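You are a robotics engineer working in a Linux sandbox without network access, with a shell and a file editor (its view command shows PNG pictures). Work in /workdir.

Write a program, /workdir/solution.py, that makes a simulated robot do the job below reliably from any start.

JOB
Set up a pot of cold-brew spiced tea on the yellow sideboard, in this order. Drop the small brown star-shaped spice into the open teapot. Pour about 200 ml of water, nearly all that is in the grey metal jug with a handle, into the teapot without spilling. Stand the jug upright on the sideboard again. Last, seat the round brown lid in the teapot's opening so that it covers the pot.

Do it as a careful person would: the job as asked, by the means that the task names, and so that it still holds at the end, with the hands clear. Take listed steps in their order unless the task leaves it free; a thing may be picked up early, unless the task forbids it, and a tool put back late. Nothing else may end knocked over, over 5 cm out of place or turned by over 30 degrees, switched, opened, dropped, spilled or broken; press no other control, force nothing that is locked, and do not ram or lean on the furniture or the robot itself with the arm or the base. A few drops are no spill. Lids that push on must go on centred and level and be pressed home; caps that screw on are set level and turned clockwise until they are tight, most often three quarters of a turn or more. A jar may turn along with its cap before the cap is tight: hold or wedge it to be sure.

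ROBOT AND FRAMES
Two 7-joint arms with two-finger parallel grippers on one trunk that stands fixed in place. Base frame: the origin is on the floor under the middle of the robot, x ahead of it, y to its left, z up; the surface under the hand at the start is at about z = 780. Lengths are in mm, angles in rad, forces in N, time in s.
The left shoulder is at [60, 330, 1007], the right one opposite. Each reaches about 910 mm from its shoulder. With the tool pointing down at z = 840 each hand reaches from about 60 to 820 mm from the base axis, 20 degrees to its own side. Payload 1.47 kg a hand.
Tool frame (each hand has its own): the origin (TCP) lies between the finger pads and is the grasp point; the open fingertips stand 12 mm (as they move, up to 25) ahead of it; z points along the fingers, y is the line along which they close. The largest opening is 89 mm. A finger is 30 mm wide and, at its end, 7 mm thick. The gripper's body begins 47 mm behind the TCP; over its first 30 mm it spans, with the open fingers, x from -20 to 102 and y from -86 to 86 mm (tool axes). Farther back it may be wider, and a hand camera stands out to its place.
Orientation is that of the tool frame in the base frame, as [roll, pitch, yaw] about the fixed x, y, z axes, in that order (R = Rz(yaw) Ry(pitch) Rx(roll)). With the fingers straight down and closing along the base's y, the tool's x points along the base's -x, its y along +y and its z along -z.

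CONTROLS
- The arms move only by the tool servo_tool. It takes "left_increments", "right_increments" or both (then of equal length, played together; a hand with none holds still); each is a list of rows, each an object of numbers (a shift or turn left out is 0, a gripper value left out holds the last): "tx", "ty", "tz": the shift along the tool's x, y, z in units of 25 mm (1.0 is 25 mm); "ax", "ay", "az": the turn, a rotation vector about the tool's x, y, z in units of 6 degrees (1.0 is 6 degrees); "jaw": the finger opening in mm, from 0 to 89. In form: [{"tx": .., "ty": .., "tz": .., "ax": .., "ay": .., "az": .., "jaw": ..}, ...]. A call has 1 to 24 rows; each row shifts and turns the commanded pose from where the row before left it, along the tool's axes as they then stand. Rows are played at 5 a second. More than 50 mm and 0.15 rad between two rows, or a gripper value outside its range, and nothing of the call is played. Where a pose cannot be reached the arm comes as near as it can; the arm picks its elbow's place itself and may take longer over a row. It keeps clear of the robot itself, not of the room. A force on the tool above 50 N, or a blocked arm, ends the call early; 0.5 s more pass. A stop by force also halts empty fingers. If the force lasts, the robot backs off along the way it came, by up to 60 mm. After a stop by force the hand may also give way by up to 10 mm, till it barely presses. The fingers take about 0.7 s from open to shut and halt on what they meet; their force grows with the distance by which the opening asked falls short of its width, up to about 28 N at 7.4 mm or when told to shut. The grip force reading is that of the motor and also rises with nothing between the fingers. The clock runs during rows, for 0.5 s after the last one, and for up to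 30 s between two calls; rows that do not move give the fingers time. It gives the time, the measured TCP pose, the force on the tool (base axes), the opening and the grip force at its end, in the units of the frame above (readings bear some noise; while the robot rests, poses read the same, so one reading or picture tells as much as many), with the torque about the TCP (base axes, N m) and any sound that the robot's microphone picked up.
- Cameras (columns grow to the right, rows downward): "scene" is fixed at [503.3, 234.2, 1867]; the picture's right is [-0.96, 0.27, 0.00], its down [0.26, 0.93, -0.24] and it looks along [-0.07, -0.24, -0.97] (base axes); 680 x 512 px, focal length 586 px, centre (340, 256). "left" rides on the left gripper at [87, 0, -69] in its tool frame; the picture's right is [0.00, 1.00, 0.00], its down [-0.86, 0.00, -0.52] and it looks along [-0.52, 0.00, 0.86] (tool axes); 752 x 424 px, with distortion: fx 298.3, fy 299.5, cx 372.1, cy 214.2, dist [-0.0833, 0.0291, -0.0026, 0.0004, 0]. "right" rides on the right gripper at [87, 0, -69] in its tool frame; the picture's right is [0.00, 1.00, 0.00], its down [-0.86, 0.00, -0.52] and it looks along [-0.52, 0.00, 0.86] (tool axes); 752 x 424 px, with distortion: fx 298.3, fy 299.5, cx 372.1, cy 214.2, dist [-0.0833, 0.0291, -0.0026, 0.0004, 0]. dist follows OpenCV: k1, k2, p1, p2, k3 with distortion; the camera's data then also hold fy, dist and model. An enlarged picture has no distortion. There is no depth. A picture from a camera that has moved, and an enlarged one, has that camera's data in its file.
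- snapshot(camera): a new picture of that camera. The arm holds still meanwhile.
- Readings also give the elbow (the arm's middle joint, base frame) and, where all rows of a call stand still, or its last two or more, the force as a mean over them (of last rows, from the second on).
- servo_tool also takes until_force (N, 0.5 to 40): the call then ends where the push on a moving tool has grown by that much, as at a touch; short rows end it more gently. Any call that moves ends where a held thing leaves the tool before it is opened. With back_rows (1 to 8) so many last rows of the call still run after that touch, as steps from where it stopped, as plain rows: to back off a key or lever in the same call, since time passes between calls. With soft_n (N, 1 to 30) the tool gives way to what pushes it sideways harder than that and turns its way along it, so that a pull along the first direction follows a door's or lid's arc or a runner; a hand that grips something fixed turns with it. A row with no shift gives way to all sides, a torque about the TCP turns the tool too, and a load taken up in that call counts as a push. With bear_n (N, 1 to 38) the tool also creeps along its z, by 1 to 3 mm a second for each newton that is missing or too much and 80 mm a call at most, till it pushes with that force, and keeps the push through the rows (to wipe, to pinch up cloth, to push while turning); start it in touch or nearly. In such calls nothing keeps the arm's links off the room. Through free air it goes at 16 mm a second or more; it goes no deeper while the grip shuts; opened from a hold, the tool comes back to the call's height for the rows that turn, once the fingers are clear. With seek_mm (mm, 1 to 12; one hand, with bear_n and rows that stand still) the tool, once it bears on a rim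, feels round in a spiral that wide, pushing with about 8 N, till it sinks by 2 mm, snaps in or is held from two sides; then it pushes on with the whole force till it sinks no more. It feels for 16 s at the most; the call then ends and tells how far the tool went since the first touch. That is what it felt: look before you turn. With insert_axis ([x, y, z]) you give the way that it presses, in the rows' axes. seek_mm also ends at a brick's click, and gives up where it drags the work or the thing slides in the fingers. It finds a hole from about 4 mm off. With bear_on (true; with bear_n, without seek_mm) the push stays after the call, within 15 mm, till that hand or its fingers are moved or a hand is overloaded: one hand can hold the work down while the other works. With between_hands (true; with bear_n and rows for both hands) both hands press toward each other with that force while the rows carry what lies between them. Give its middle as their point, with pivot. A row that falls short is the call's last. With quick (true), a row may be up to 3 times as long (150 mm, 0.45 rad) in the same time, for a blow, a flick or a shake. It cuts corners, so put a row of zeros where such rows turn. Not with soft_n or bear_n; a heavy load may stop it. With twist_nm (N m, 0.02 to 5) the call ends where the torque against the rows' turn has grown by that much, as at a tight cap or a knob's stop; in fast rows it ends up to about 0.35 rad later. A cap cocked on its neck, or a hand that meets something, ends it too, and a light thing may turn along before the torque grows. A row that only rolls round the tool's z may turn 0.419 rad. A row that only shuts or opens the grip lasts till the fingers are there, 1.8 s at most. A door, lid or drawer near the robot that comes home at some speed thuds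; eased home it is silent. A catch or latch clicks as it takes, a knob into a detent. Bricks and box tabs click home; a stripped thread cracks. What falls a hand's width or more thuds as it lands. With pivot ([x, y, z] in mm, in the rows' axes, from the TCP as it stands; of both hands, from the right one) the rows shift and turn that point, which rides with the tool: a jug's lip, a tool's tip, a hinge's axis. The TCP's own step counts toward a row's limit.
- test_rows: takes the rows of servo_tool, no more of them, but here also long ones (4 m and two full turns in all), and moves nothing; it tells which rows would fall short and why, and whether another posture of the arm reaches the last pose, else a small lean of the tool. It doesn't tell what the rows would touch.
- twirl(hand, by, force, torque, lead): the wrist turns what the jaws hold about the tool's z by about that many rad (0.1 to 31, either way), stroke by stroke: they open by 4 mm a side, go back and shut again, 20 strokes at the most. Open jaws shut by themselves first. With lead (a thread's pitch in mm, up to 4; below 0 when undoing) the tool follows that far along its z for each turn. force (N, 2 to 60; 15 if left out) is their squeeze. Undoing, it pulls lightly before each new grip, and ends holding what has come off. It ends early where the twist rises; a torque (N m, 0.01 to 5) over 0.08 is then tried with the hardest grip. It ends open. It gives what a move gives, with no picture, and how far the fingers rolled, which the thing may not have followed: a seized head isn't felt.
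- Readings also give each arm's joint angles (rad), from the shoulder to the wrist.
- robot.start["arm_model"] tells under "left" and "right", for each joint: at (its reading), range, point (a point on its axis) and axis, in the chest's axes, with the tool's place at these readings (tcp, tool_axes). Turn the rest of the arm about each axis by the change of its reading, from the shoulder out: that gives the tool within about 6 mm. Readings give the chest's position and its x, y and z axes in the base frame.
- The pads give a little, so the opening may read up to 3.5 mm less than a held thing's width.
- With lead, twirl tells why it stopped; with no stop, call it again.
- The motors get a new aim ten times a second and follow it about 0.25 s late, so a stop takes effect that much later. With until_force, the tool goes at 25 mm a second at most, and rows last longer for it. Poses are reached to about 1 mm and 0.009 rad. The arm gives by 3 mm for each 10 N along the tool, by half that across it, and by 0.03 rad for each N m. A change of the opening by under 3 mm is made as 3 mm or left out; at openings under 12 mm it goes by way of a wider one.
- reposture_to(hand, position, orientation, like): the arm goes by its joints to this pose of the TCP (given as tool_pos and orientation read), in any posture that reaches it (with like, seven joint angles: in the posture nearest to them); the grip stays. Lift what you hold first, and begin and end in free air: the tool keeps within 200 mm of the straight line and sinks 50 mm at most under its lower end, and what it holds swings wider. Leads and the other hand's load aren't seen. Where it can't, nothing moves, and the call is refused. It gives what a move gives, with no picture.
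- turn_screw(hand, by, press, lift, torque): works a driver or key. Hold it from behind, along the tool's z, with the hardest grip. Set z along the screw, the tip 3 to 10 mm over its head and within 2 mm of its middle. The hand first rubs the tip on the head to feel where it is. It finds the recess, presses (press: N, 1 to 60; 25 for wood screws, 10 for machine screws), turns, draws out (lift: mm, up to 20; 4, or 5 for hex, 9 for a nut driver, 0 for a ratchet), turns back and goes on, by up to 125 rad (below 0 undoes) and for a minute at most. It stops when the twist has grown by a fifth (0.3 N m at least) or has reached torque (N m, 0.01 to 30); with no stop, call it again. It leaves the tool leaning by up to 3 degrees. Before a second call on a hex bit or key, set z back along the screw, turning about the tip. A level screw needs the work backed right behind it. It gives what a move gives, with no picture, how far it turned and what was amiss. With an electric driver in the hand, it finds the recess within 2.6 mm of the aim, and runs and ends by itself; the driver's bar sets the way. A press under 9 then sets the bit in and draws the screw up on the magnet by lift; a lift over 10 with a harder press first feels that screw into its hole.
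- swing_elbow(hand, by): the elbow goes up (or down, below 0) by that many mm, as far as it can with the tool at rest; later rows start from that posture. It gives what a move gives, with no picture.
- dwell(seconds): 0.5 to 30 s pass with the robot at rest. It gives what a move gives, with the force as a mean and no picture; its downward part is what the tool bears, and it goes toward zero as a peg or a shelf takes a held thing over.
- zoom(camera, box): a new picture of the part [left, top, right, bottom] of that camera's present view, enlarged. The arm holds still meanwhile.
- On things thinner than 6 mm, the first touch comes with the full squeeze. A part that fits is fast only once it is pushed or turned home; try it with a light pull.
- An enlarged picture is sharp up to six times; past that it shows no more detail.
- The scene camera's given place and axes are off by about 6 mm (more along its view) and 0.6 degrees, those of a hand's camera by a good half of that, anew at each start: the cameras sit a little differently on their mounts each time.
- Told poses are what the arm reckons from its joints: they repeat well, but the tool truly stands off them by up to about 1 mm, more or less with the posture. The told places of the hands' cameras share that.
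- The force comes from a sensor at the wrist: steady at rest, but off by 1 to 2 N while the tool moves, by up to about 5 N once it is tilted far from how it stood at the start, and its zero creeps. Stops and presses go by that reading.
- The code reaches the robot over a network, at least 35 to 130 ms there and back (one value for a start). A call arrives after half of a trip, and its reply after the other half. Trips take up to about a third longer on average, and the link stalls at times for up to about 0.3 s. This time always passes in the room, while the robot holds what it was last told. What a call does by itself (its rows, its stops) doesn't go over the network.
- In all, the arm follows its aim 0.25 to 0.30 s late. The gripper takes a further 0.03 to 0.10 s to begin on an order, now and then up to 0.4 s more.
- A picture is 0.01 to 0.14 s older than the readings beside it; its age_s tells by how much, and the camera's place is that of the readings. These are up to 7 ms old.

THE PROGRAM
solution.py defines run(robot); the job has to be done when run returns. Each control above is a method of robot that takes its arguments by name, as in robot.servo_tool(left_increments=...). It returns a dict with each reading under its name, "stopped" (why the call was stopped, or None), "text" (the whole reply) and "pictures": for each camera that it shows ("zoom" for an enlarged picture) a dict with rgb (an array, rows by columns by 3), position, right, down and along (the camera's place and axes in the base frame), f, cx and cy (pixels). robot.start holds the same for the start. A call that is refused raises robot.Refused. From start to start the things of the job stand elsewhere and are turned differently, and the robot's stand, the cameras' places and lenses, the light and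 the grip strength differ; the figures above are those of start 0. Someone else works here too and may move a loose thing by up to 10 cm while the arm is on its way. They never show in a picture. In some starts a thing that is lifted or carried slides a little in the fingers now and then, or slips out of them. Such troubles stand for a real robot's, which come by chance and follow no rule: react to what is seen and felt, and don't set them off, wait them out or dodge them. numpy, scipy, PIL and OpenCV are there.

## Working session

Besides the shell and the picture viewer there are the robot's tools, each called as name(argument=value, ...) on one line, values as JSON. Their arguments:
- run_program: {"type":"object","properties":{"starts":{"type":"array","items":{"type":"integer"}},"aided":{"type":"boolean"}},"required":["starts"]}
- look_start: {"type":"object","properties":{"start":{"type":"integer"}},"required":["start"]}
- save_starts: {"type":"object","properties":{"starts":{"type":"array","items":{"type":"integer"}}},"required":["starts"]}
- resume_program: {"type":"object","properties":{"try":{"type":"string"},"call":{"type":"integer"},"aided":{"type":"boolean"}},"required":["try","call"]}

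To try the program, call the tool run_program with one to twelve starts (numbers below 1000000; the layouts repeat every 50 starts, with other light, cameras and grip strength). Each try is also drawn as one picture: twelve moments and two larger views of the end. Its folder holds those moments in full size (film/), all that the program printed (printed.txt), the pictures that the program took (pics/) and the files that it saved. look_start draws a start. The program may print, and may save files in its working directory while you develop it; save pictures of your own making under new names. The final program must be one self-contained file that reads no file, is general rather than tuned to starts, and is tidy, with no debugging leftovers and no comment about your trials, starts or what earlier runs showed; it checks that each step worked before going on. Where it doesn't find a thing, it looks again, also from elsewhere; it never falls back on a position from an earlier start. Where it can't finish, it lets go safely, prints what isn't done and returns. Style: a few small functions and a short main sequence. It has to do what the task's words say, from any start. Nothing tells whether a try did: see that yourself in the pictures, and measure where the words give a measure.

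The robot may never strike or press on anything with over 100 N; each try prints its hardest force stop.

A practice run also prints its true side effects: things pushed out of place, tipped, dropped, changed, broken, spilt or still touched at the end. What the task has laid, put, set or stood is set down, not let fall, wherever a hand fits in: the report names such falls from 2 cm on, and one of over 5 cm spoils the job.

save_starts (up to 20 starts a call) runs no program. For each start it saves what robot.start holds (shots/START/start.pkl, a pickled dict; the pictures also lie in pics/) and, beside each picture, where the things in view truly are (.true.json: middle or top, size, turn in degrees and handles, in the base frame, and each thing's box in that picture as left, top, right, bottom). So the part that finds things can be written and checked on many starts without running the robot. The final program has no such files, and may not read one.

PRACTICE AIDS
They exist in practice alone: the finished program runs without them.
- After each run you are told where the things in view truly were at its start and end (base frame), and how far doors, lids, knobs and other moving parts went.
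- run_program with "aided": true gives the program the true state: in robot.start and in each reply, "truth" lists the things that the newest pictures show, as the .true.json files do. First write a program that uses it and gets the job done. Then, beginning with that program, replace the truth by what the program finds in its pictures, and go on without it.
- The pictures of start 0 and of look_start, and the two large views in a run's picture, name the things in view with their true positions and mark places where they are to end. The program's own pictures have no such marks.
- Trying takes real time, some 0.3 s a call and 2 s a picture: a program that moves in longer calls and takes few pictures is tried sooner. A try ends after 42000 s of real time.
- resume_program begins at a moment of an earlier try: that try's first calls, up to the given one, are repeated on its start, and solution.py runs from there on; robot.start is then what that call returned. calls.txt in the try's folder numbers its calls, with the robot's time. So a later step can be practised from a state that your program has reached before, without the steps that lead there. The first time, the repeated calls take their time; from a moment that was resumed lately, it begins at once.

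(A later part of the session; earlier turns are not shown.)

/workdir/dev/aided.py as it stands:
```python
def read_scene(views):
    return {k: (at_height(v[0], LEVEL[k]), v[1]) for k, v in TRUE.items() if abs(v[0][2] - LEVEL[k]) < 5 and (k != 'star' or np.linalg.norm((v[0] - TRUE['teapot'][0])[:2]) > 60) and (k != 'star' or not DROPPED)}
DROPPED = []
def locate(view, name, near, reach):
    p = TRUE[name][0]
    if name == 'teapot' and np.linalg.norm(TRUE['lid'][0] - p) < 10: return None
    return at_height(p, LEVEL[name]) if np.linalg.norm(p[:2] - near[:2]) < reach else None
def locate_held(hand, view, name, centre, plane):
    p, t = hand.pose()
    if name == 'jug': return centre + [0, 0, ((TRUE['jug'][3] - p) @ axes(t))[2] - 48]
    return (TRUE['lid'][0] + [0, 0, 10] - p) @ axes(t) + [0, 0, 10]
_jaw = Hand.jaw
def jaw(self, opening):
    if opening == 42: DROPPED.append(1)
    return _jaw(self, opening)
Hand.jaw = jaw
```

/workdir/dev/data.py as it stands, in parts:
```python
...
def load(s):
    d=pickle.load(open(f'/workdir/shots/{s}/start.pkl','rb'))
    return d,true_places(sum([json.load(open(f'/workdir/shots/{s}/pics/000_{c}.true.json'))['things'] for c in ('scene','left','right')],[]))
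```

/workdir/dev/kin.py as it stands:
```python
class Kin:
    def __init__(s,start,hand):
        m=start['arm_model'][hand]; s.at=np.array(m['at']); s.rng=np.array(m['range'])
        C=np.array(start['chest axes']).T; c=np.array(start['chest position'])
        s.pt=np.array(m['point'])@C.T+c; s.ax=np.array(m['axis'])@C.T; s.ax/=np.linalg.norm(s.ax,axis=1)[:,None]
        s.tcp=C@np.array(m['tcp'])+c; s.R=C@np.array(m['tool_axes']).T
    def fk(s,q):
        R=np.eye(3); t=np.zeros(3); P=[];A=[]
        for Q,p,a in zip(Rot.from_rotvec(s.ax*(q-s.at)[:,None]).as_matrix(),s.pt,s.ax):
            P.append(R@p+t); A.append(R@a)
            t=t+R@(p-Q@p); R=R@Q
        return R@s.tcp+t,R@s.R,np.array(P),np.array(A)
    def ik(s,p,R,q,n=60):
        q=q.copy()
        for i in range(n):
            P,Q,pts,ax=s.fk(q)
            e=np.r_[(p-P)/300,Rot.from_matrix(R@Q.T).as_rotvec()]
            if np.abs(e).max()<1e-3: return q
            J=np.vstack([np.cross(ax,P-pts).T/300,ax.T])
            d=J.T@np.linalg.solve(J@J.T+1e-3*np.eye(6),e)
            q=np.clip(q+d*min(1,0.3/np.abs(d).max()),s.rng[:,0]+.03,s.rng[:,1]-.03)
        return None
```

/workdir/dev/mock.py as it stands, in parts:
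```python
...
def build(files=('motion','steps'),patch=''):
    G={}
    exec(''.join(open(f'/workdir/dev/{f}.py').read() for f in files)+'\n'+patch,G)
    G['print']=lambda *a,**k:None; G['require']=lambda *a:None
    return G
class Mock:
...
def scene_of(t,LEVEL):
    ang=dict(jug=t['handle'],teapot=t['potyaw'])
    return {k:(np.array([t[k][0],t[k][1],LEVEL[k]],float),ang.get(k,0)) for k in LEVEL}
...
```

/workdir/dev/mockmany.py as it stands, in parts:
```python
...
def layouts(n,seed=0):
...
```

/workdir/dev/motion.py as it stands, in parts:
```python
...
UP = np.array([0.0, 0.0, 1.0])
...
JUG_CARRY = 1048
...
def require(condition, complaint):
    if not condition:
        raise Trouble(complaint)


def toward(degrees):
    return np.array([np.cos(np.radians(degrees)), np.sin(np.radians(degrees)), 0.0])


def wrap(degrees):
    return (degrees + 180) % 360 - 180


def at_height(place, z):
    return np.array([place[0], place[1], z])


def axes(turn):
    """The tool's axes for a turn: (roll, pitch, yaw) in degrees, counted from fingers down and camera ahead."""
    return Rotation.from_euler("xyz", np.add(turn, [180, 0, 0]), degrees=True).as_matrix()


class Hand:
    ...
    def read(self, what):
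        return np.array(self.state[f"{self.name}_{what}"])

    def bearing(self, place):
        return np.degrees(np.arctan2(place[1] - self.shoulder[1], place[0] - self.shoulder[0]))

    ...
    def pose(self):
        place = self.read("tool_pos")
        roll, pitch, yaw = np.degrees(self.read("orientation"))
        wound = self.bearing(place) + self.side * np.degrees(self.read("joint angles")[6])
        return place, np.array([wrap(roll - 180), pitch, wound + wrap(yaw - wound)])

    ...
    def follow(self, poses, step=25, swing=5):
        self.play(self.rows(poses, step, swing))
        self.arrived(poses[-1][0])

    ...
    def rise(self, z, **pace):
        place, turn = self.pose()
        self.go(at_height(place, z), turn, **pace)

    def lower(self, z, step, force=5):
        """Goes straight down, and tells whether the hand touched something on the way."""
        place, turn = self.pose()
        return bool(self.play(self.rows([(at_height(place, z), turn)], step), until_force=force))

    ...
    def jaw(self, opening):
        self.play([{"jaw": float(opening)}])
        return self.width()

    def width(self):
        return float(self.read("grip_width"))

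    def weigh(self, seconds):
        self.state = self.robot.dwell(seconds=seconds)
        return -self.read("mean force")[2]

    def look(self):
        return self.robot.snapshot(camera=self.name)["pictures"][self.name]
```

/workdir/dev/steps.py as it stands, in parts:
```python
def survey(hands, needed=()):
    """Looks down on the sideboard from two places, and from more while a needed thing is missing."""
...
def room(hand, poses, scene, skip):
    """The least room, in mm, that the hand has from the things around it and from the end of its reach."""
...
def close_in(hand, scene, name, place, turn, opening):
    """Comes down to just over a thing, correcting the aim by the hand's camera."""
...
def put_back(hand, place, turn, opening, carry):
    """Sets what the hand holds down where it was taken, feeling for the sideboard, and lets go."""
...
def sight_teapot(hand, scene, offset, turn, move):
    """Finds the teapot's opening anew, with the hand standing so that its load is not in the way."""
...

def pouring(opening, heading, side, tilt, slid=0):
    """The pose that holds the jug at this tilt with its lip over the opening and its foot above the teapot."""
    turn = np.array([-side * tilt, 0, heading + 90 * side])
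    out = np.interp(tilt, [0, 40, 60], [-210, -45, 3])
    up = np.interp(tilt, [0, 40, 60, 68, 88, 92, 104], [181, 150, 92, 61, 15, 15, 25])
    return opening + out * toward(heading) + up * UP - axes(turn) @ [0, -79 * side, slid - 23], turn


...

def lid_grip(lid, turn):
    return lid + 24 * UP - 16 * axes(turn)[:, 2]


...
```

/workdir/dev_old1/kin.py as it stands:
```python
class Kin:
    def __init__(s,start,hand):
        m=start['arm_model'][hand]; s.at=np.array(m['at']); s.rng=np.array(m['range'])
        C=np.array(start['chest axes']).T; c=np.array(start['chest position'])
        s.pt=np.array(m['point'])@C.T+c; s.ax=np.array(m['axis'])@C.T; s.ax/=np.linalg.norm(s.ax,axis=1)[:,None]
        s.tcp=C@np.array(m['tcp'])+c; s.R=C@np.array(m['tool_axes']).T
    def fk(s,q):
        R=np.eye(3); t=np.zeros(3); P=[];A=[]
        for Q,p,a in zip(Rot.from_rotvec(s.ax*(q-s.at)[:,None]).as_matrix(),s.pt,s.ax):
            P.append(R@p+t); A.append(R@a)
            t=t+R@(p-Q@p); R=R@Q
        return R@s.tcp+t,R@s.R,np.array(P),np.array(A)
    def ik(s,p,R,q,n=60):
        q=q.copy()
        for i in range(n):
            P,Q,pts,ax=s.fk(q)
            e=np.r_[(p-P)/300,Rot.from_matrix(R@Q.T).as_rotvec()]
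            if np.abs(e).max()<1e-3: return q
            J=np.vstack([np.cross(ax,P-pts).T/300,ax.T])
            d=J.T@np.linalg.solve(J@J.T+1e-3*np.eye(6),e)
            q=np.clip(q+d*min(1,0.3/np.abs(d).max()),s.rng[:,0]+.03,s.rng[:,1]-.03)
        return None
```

```bash
cd /workdir && python dev/armview.py -v runs/030_start73 | sed -n '20,50p' | cut -c1-220; python dev/armview.py runs/030_start65; cut -c1-60 runs/030_start73/calls.txt | head -32 | tr '\n' ';'
```

```text
41.9 [603.  94. 918.] [  0. -20.  38.] q [37. 32.  1. 88. -1. 40.  0.] elbow [ 218. -210. 1229.] pole/chain/shade [323. 298. 212.] ['fore', 'fore', 'knee'] ['drop_spice', 'attempt']
43.7 [604.  94. 918.] [  0. -20.  38.] q [37. 32.  1. 88. -1. 40.  0.] elbow [ 219. -210. 1229.] pole/chain/shade [323. 298. 212.] ['fore', 'fore', 'knee'] ['jaw', 'drop_spice']
44.9 [ 604.   94. 1000.] [  0. -20.  38.] q [36. 28.  2. 80. -1. 52.  0.] elbow [ 208. -219. 1240.] pole/chain/shade [322. 297. 209.] ['fore', 'fore', 'fore'] ['drop_spice', 'attempt']
48.0 [ 224. -216. 1040.] [  0. -30.  35.] q [ 35. -93.  -0. 167.   0.  77.  -0.] elbow [-182. -499. 1044.] pole/chain/shade [321. 297. 275.] ['camera', 'camera', 'camera'] ['travel', 'park']
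55.0 [ 224. -216. 1040.] [  0. -30.  35.] q [ 35. -93.  -0. 166.   0.  77.  -0.] elbow [-182. -499. 1045.] pole/chain/shade [321. 297. 275.] ['camera', 'camera', 'camera'] ['jaw', 'survey']
56.7 [ 370. -149. 1170.] [ -0. -35.   0.] q [ 36. -43.   5. 132. -21.  65.  45.] elbow [ -76. -422. 1255.] pole/chain/shade [261. 242. 150.] ['camera', 'camera', 'camera'] ['travel', 'survey']
58.5 [ 224. -215. 1040.] [ -0. -30.  35.] q [ 36. -93.   0. 167.  -0.  76.   1.] elbow [-181. -502. 1043.] pole/chain/shade [322. 298. 276.] ['camera', 'camera', 'camera'] ['travel', 'park']
63.5 [ 224. -215. 1040.] [ -0. -30.  35.] q [ 36. -93.   0. 167.  -0.  76.   1.] elbow [-180. -502. 1044.] pole/chain/shade [322. 298. 276.] ['camera', 'camera', 'camera'] ['jaw', 'survey']
65.4 [ 370. -150. 1170.] [ -0. -35.  -0.] q [ 36. -43.   5. 132. -20.  65.  45.] elbow [ -76. -421. 1256.] pole/chain/shade [261. 241. 150.] ['camera', 'camera', 'camera'] ['travel', 'survey']
67.2 [ 224. -215. 1040.] [  0. -30.  35.] q [ 36. -93.  -0. 167.  -0.  76.   1.] elbow [-180. -502. 1042.] pole/chain/shade [322. 298. 275.] ['camera', 'camera', 'camera'] ['travel', 'park']
68.4 [ 224. -215. 1040.] [  0. -30.  35.] q [ 36. -93.  -0. 167.  -1.  76.   1.] elbow [-180. -502. 1042.] pole/chain/shade [321. 298. 275.] ['camera', 'camera', 'camera'] ['jaw', 'close_in']
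70.8 [ 445. -174.  999.] [-0.  0. 23.] q [ 23. -11.  -1. 124.  -0.  68.  -1.] elbow [  55. -333. 1305.] pole/chain/shade [182. 206. 135.] ['jaws', 'wrist', 'wrist'] ['travel', 'close_in']
71.6 [ 444. -173. 1001.] [ 0. -0. 23.] q [ 23. -12.  -1. 124.  -0.  68.  -1.] elbow [  52. -334. 1305.] pole/chain/shade [182. 205. 133.] ['jaws', 'wrist', 'wrist'] ['go', 'close_in']
72.6 [ 444. -172.  968.] [ 0.  0. 23.] q [ 23. -10.  -1. 128.  -0.  62.  -1.] elbow [  60. -331. 1305.] pole/chain/shade [183. 207. 157.] ['jaws', 'wrist', 'wrist'] ['go', 'close_in']
73.5 [ 445. -174.  969.] [ 0.  0. 23.] q [ 23. -10.  -1. 128.  -0.  63.  -1.] elbow [  60. -331. 1305.] pole/chain/shade [181. 204. 155.] ['jaws', 'wrist', 'wrist'] ['go', 'close_in']
76.8 [ 444. -174.  897.] [ 0.  0. 24.] q [ 23.  -5.  -1. 135.   0.  50.  -1.] elbow [  84. -320. 1303.] pole/chain/shade [182. 220. 193.] ['jaws', 'wrist', 'fore'] ['pour_water', 'attempt']
78.0 [ 445. -174.  897.] [ 0.  0. 24.] q [ 23.  -5.  -1. 135.   1.  50.  -2.] elbow [  85. -320. 1303.] pole/chain/shade [182. 219. 193.] ['jaws', 'wrist', 'fore'] ['jaw', 'pour_water']
79.2 [ 444. -175.  918.] [ 0.  0. 23.] q [ 23.  -7.  -1. 133.   0.  54.  -2.] elbow [  75. -324. 1304.] pole/chain/shade [182. 213. 186.] ['jaws', 'wrist', 'fore'] ['go', 'rise']
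81.7 [ 444. -172. 1048.] [ 0.  0. 24.] q [ 22. -12.   0. 117.   0.  76.  -1.] elbow [  49. -334. 1304.] pole/chain/shade [183. 205. 108.] ['jaws', 'wrist', 'wrist'] ['go', 'rise']
84.5 [ 558.  -26. 1048.] [ -0.  -0. -27.] q [28. 22.  4. 75. -2. 83. 60.] elbow [ 197. -252. 1259.] pole/chain/shade [282. 261. 161.] ['fore', 'fore', 'fore'] ['go', 'sight_teapot']
90.0 [ 638.  154. 1049.] [ 60.   0. -27.] q [12. 31. 35. 91. 47. 11. 19.] elbow [ 238. -263. 1236.] pole/chain/shade [270. 236. 152.] ['knee', 'knee', 'knee'] ['tip', 'tip_jug']
91.8 [ 638.  155. 1048.] [ 60.   0. -27.] q [11. 31. 36. 91. 48. 11. 17.] elbow [ 239. -263. 1235.] pole/chain/shade [269. 235. 151.] ['knee', 'knee', 'knee'] ['tip', 'tip_jug']
100.5 [620. 121. 994.] [ 92.   0. -27.] q [-23. 104. 102. 111.  22. -25. -35.] elbow [ 344. -396.  947.] pole/chain/shade [ 83. 254. 342.] ['knee', 'fore', 'fore'] ['tip', 'tip_jug']
105.5 [ 638.  154. 1049.] [ 60.  -0. -27.] q [14. 30. 31. 91. 52. 12. 15.] elbow [ 233. -257. 1238.] pole/chain/shade [278. 245. 160.] ['knee', 'knee', 'knee'] ['tip', 'tip_jug']
113.6 [ 550.  -18. 1056.] [  0.   0. -27.] q [32. 21.  1. 74. -0. 84. 60.] elbow [ 192. -247. 1261.] pole/chain/shade [291. 270. 169.] ['fore', 'fore', 'fore'] ['tip', 'tip_jug']
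114.4 [ 550.  -19. 1048.] [  0.   0. -27.] q [32. 21.  1. 76. -0. 83. 60.] elbow [ 191. -248. 1261.] pole/chain/shade [290. 270. 169.] ['fore', 'fore', 'fore'] ['go', 'rise']
117.2 [ 445. -173. 1049.] [ 0.  0. 24.] q [ 25. -12.  -2. 116.  -0.  76.  -1.] elbow [  52. -336. 1304.] pole/chain/shade [182. 205. 108.] ['jaws', 'wrist', 'wrist'] ['go', 'put_back']
119.4 [ 446. -173.  954.] [-0.  0. 23.] q [ 24.  -9.  -2. 129.  -0.  60.  -1.] elbow [  66. -329. 1305.] pole/chain/shade [182. 207. 167.] ['jaws', 'wrist', 'wrist'] ['go', 'rise']
123.2 [ 446. -172.  898.] [-0.  0. 23.] q [ 24.  -5.  -2. 134.  -0.  51.  -1.] elbow [  87. -320. 1303.] pole/chain/shade [183. 221. 192.] ['jaws', 'wrist', 'fore'] ['put_back', 'pour_water']
124.2 [ 446. -172.  898.] [-0.  0. 23.] q [ 24.  -5.  -2. 134.  -0.  51.  -1.] elbow [  87. -320. 1303.] pole/chain/shade [183. 221. 192.] ['jaws', 'wrist', 'fore'] ['jaw', 'put_back']
125.8 [ 445. -173.  999.] [-0.  0. 24.] q [ 24. -11.  -1. 123.  -0.  68.  -1.] elbow [  55. -333. 1305.] pole/chain/shade [183. 206. 136.] ['jaws', 'wrist', 'wrist'] ['go', 'rise']
runs/030_start65 [ 460. -370.  790.] (array([159., 142.,  56.]), ['fore', 'fore', 'fore'], 44.3, array([ 526., -102., 1078.]), array([  0., -20.,  26.]), array([  71., -324., 1304.]), ['travel', 'sight_teapot'])
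1 3.5 s reposture_to;2 7.0 s reposture_to;3 8.4 s servo_tool;4 10.1 s reposture_to;5 10.1 s snapshot;6 11.8 s reposture_to;7 13.2 s servo_tool;8 15.1 s reposture_to;9 15.1 s snapshot;10 16.9 s reposture_to;11 18.1 s servo_tool;12 20.6 s reposture_to;13 21.6 s servo_tool;14 21.6 s snapshot;15 23.0 s servo_tool;16 23.1 s snapshot;17 23.9 s servo_tool;18 26.8 s servo_tool;19 28.8 s servo_tool;20 29.6 s servo_tool;21 30.5 s servo_tool;22 31.3 s servo_tool;23 32.1 s servo_tool;24 32.9 s servo_tool;25 35.1 s servo_tool;26 37.4 s reposture_to;27 37.5 s snapshot;28 39.2 s servo_tool;29 41.9 s servo_tool;30 43.7 s servo_tool;31 44.9 s servo_tool;32 48.0 s reposture_to;
```

View /workdir/runs/030_start73/film.png

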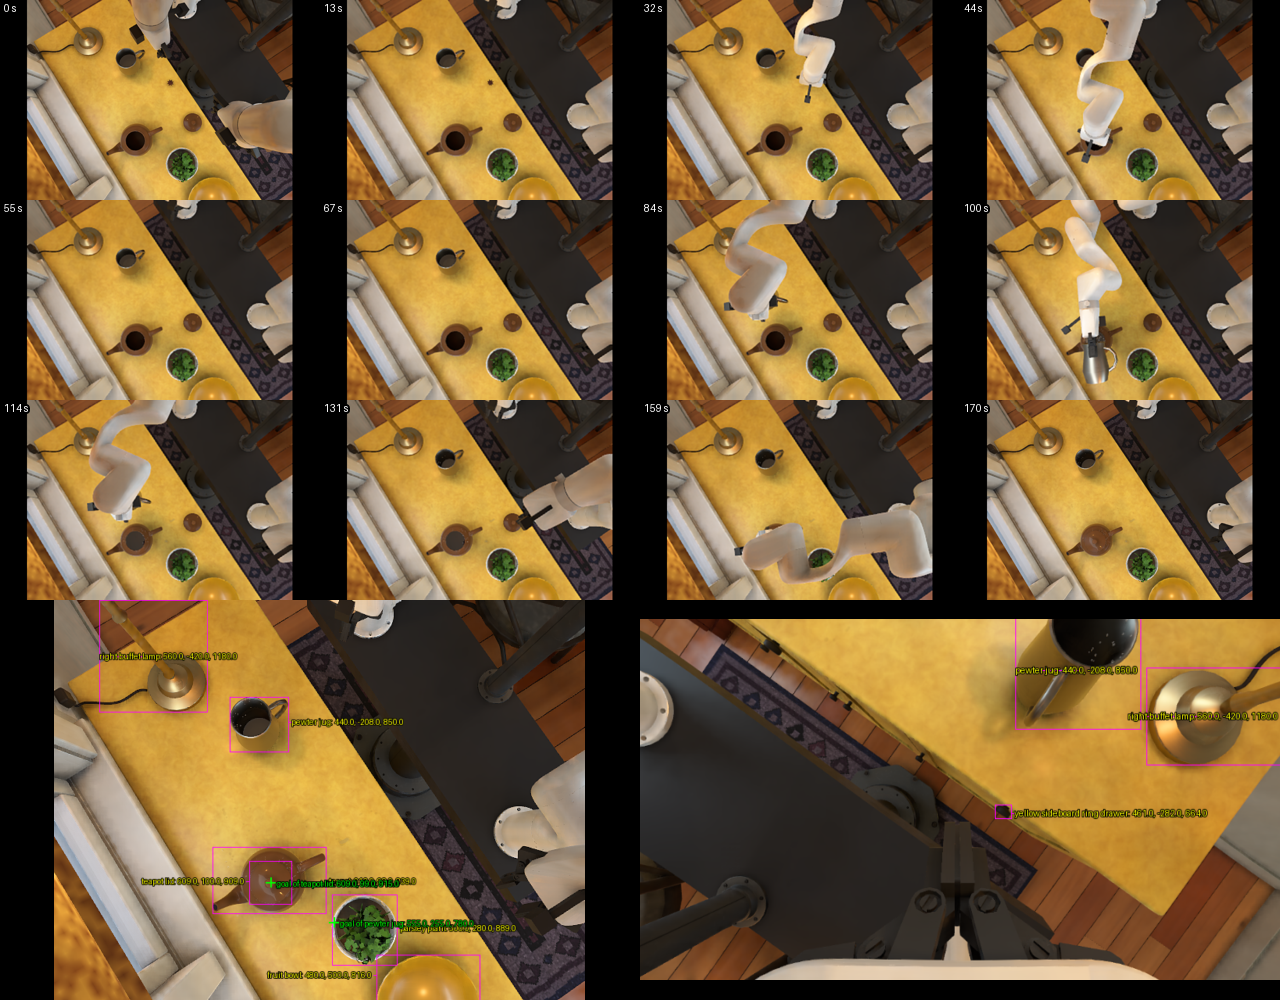

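```bash
cd /workdir && cat > /tmp/t.py <<'E'
import sys; sys.path.insert(0,'/workdir/dev')
from mockmany import *
G=build(); out=[]
for i,d,t in layouts(240):
    sc=scene_of(t,G['LEVEL']); h=G['Hand'](Mock(d,sc),'right'); o=sc['teapot'][0]
    r=[G['room'](h,[G['pouring'](o,h.bearing(o)-off,1,tl) for tl in range(0,105,8)],sc,['jug','teapot']) for off in range(10,61,5)]
    if max(r[3:])<30: print(i,o[:2],sc['plant'][0][:2],'%.0f'%np.linalg.norm((o-sc['plant'][0])[:2]),'bearing %.0f'%h.bearing(o),np.array(r))
E
python /tmp/t.py; python - <<'E'
import json
for t in json.load(open('/workdir/shots/23/pics/000_scene.true.json'))['things']:
    if 'plant' in t['name']: print(t)
E
```

```text
23 [609.  99.] [500. 280.] 212 bearing 38 [32. 29. 25. 20. 14.  9.  4.  2.  2.  3.  6.]
53 [618. 115.] [500. 280.] 203 bearing 39 [21. 18. 13.  7.  1. -3. -6. -7. -6. -3. -4.]
83 [616. 105.] [500. 280.] 210 bearing 38 [29. 26. 22. 16. 10.  5.  2.  0.  1.  3. -0.]
173 [651. 113.] [500. 280.] 225 bearing 37 [ 35.  30.  24.  20.  16.  15.  15.  11.   2. -10. -29.]
{'name': 'parsley plant', 'centre': [500.0, 280.0, 889.0], 'size': [130.0, 130.0, 218.0], 'yaw': -90.0, 'tilt': 0, 'foot_top_z': [780.0, 998.0], 'box': [390, 110, 471, 210]}
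```

```bash
cd /workdir && python - <<'E'
s=open('dev/steps.py').read()
a=s.index('def pouring'); b=s.index('def lid_grip')
new='''def pouring(opening, heading, tilt, slid=0):
    """The pose that holds the jug at this tilt with its lip over the opening and its foot above the teapot."""
    turn = np.array([-tilt, 0, heading + 90])
    out = np.interp(tilt, [0, 40, 60], [-210, -45, 3])
    up = np.interp(tilt, [0, 40, 60, 68, 88, 92, 104], [181, 150, 92, 61, 15, 15, 25])
    return opening + out * toward(heading) + up * UP - axes(turn) @ [0, -79, slid - 23], turn


def best_heading(hand, scene):
    """The way the jug is to pour: with room for the hand, and well off the forearm's line."""
    def score(heading):
        poses = [pouring(scene["teapot"][0], heading, tilt) for tilt in range(0, 105, 8)]
        return room(hand, poses, scene, ["jug", "teapot"]) - 0.2 * abs(heading + 8)

    return max(hand.bearing(scene["teapot"][0]) - np.arange(20, 61, 5), key=score)


def best_pinch(hand, scene):
    """Where to pinch the jug's wall: on one of its facets, well away from the handle."""
    (rim, handle), options = scene["jug"], []
    for off in (-112.5, -90, -67.5, 67.5, 90, 112.5):
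        place = rim + 37.5 * toward(handle + off) - 23 * UP
        swing = wrap(handle + off + 90 - hand.bearing(place))
        turn = (0, 0, hand.bearing(place) + swing)
        score = room(hand, [(place, turn), (at_height(place, JUG_CARRY), turn)], scene, ["jug"])
        options.append((score - 0.05 * abs(swing - 50) - 0.2 * abs(off) - 100 * (abs(swing) > 155), place, turn))
    return max(options, key=lambda option: option[0])[1:]


def jug_slide(hand, limit):
    """How far the jug has slid out of the fingers; too far, or a loose grip, is trouble."""
    rim = locate_held(hand, hand.look(), "jug", np.array([0, -37.5, -23]), np.eye(3))
    require(9 < hand.width() < 14 and rim is not None and rim[2] + 23 < limit, "the jug is not firmly in the fingers")
    return rim[2] + 23


def tip_jug(hand, opening, heading, poured):
    """Pours in one even sweep, as a halting stream sprays, and notes the weight that left the jug."""
    def tip(end, count):
        tilts = np.linspace(abs(hand.pose()[1][0]), end, count + 1)[1:]
        hand.follow([pouring(opening, heading, tilt, slid) for tilt in tilts], step=40, swing=7)

    slid = jug_slide(hand, 12)
    try:
        tip(60, 24)
        for end in (92, 102):
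            slid = jug_slide(hand, 20)
            tip(60, 1)
            before = hand.weigh(2)
            tip(end, 24)
            hand.weigh(1.5)
            tip(60, 8)
            poured.append(before - hand.weigh(2))
            print('POURED', poured, 'slid', slid)
            if sum(poured) > 1.7:
                break
    finally:
        tip(0, 20)


def pour_water(hands, poured):
    scene = survey(hands, ("jug", "teapot"))
    if sum(poured) > 1.4:
        return
    hand = hands[1]
    heading = best_heading(hand, scene)
    place, turn = best_pinch(hand, scene)
    print('heading', round(heading), 'pinch', np.array(turn), 'handle', scene['jug'][1])
    place = close_in(hand, scene, "jug", place, turn, 36)
    require(not hand.lower(place[2], step=20, force=6), "the fingers met the jug")
    hand.jaw(0)
    try:
        hand.rise(place[2] + 20, step=7)
        jug_slide(hand, 12)
        hand.rise(JUG_CARRY, step=15)
        opening, _ = sight_teapot(hand, scene, [-10, 135, 150], (0, 0, heading + 90), partial(hand.go, step=20))
        tip_jug(hand, opening, heading, poured)
    finally:
        put_back(hand, place, turn, 36, JUG_CARRY)
    hand.rise(hand.high)
    require(locate(hand.look(), "jug", scene["jug"][0], 30) is not None, "the jug is not standing in its place")
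    require(sum(poured) > 1.4, "too little water left the jug")


'''
s=s[:a]+new+s[b:]
open('dev/steps.py','w').write(s)
E
python dev/mockmany.py - 150; cat dev/motion.py dev/steps.py dev/hooks.py dev/aided.py > solution.py
```

```text
88 [('r', 0), ('l', 0)] 9 [100. 110.   9.] wrist [ 448. -152. 1087.] [ 25. -17.  -0.] ['travel', 'park', 'attempt'] q3max 23  
118 [('r', 0), ('l', 0)] 18 [106. 122.  18.] wrist [ 456. -132. 1090.] [ 27. -13.  -0.] ['travel', 'park', 'attempt'] q3max 23  
clear pct [ 9. 29. 33. 40. 60.] flips 0 short 0 q3 [25. 38. 60.] sink [0. 1. 8.]
```

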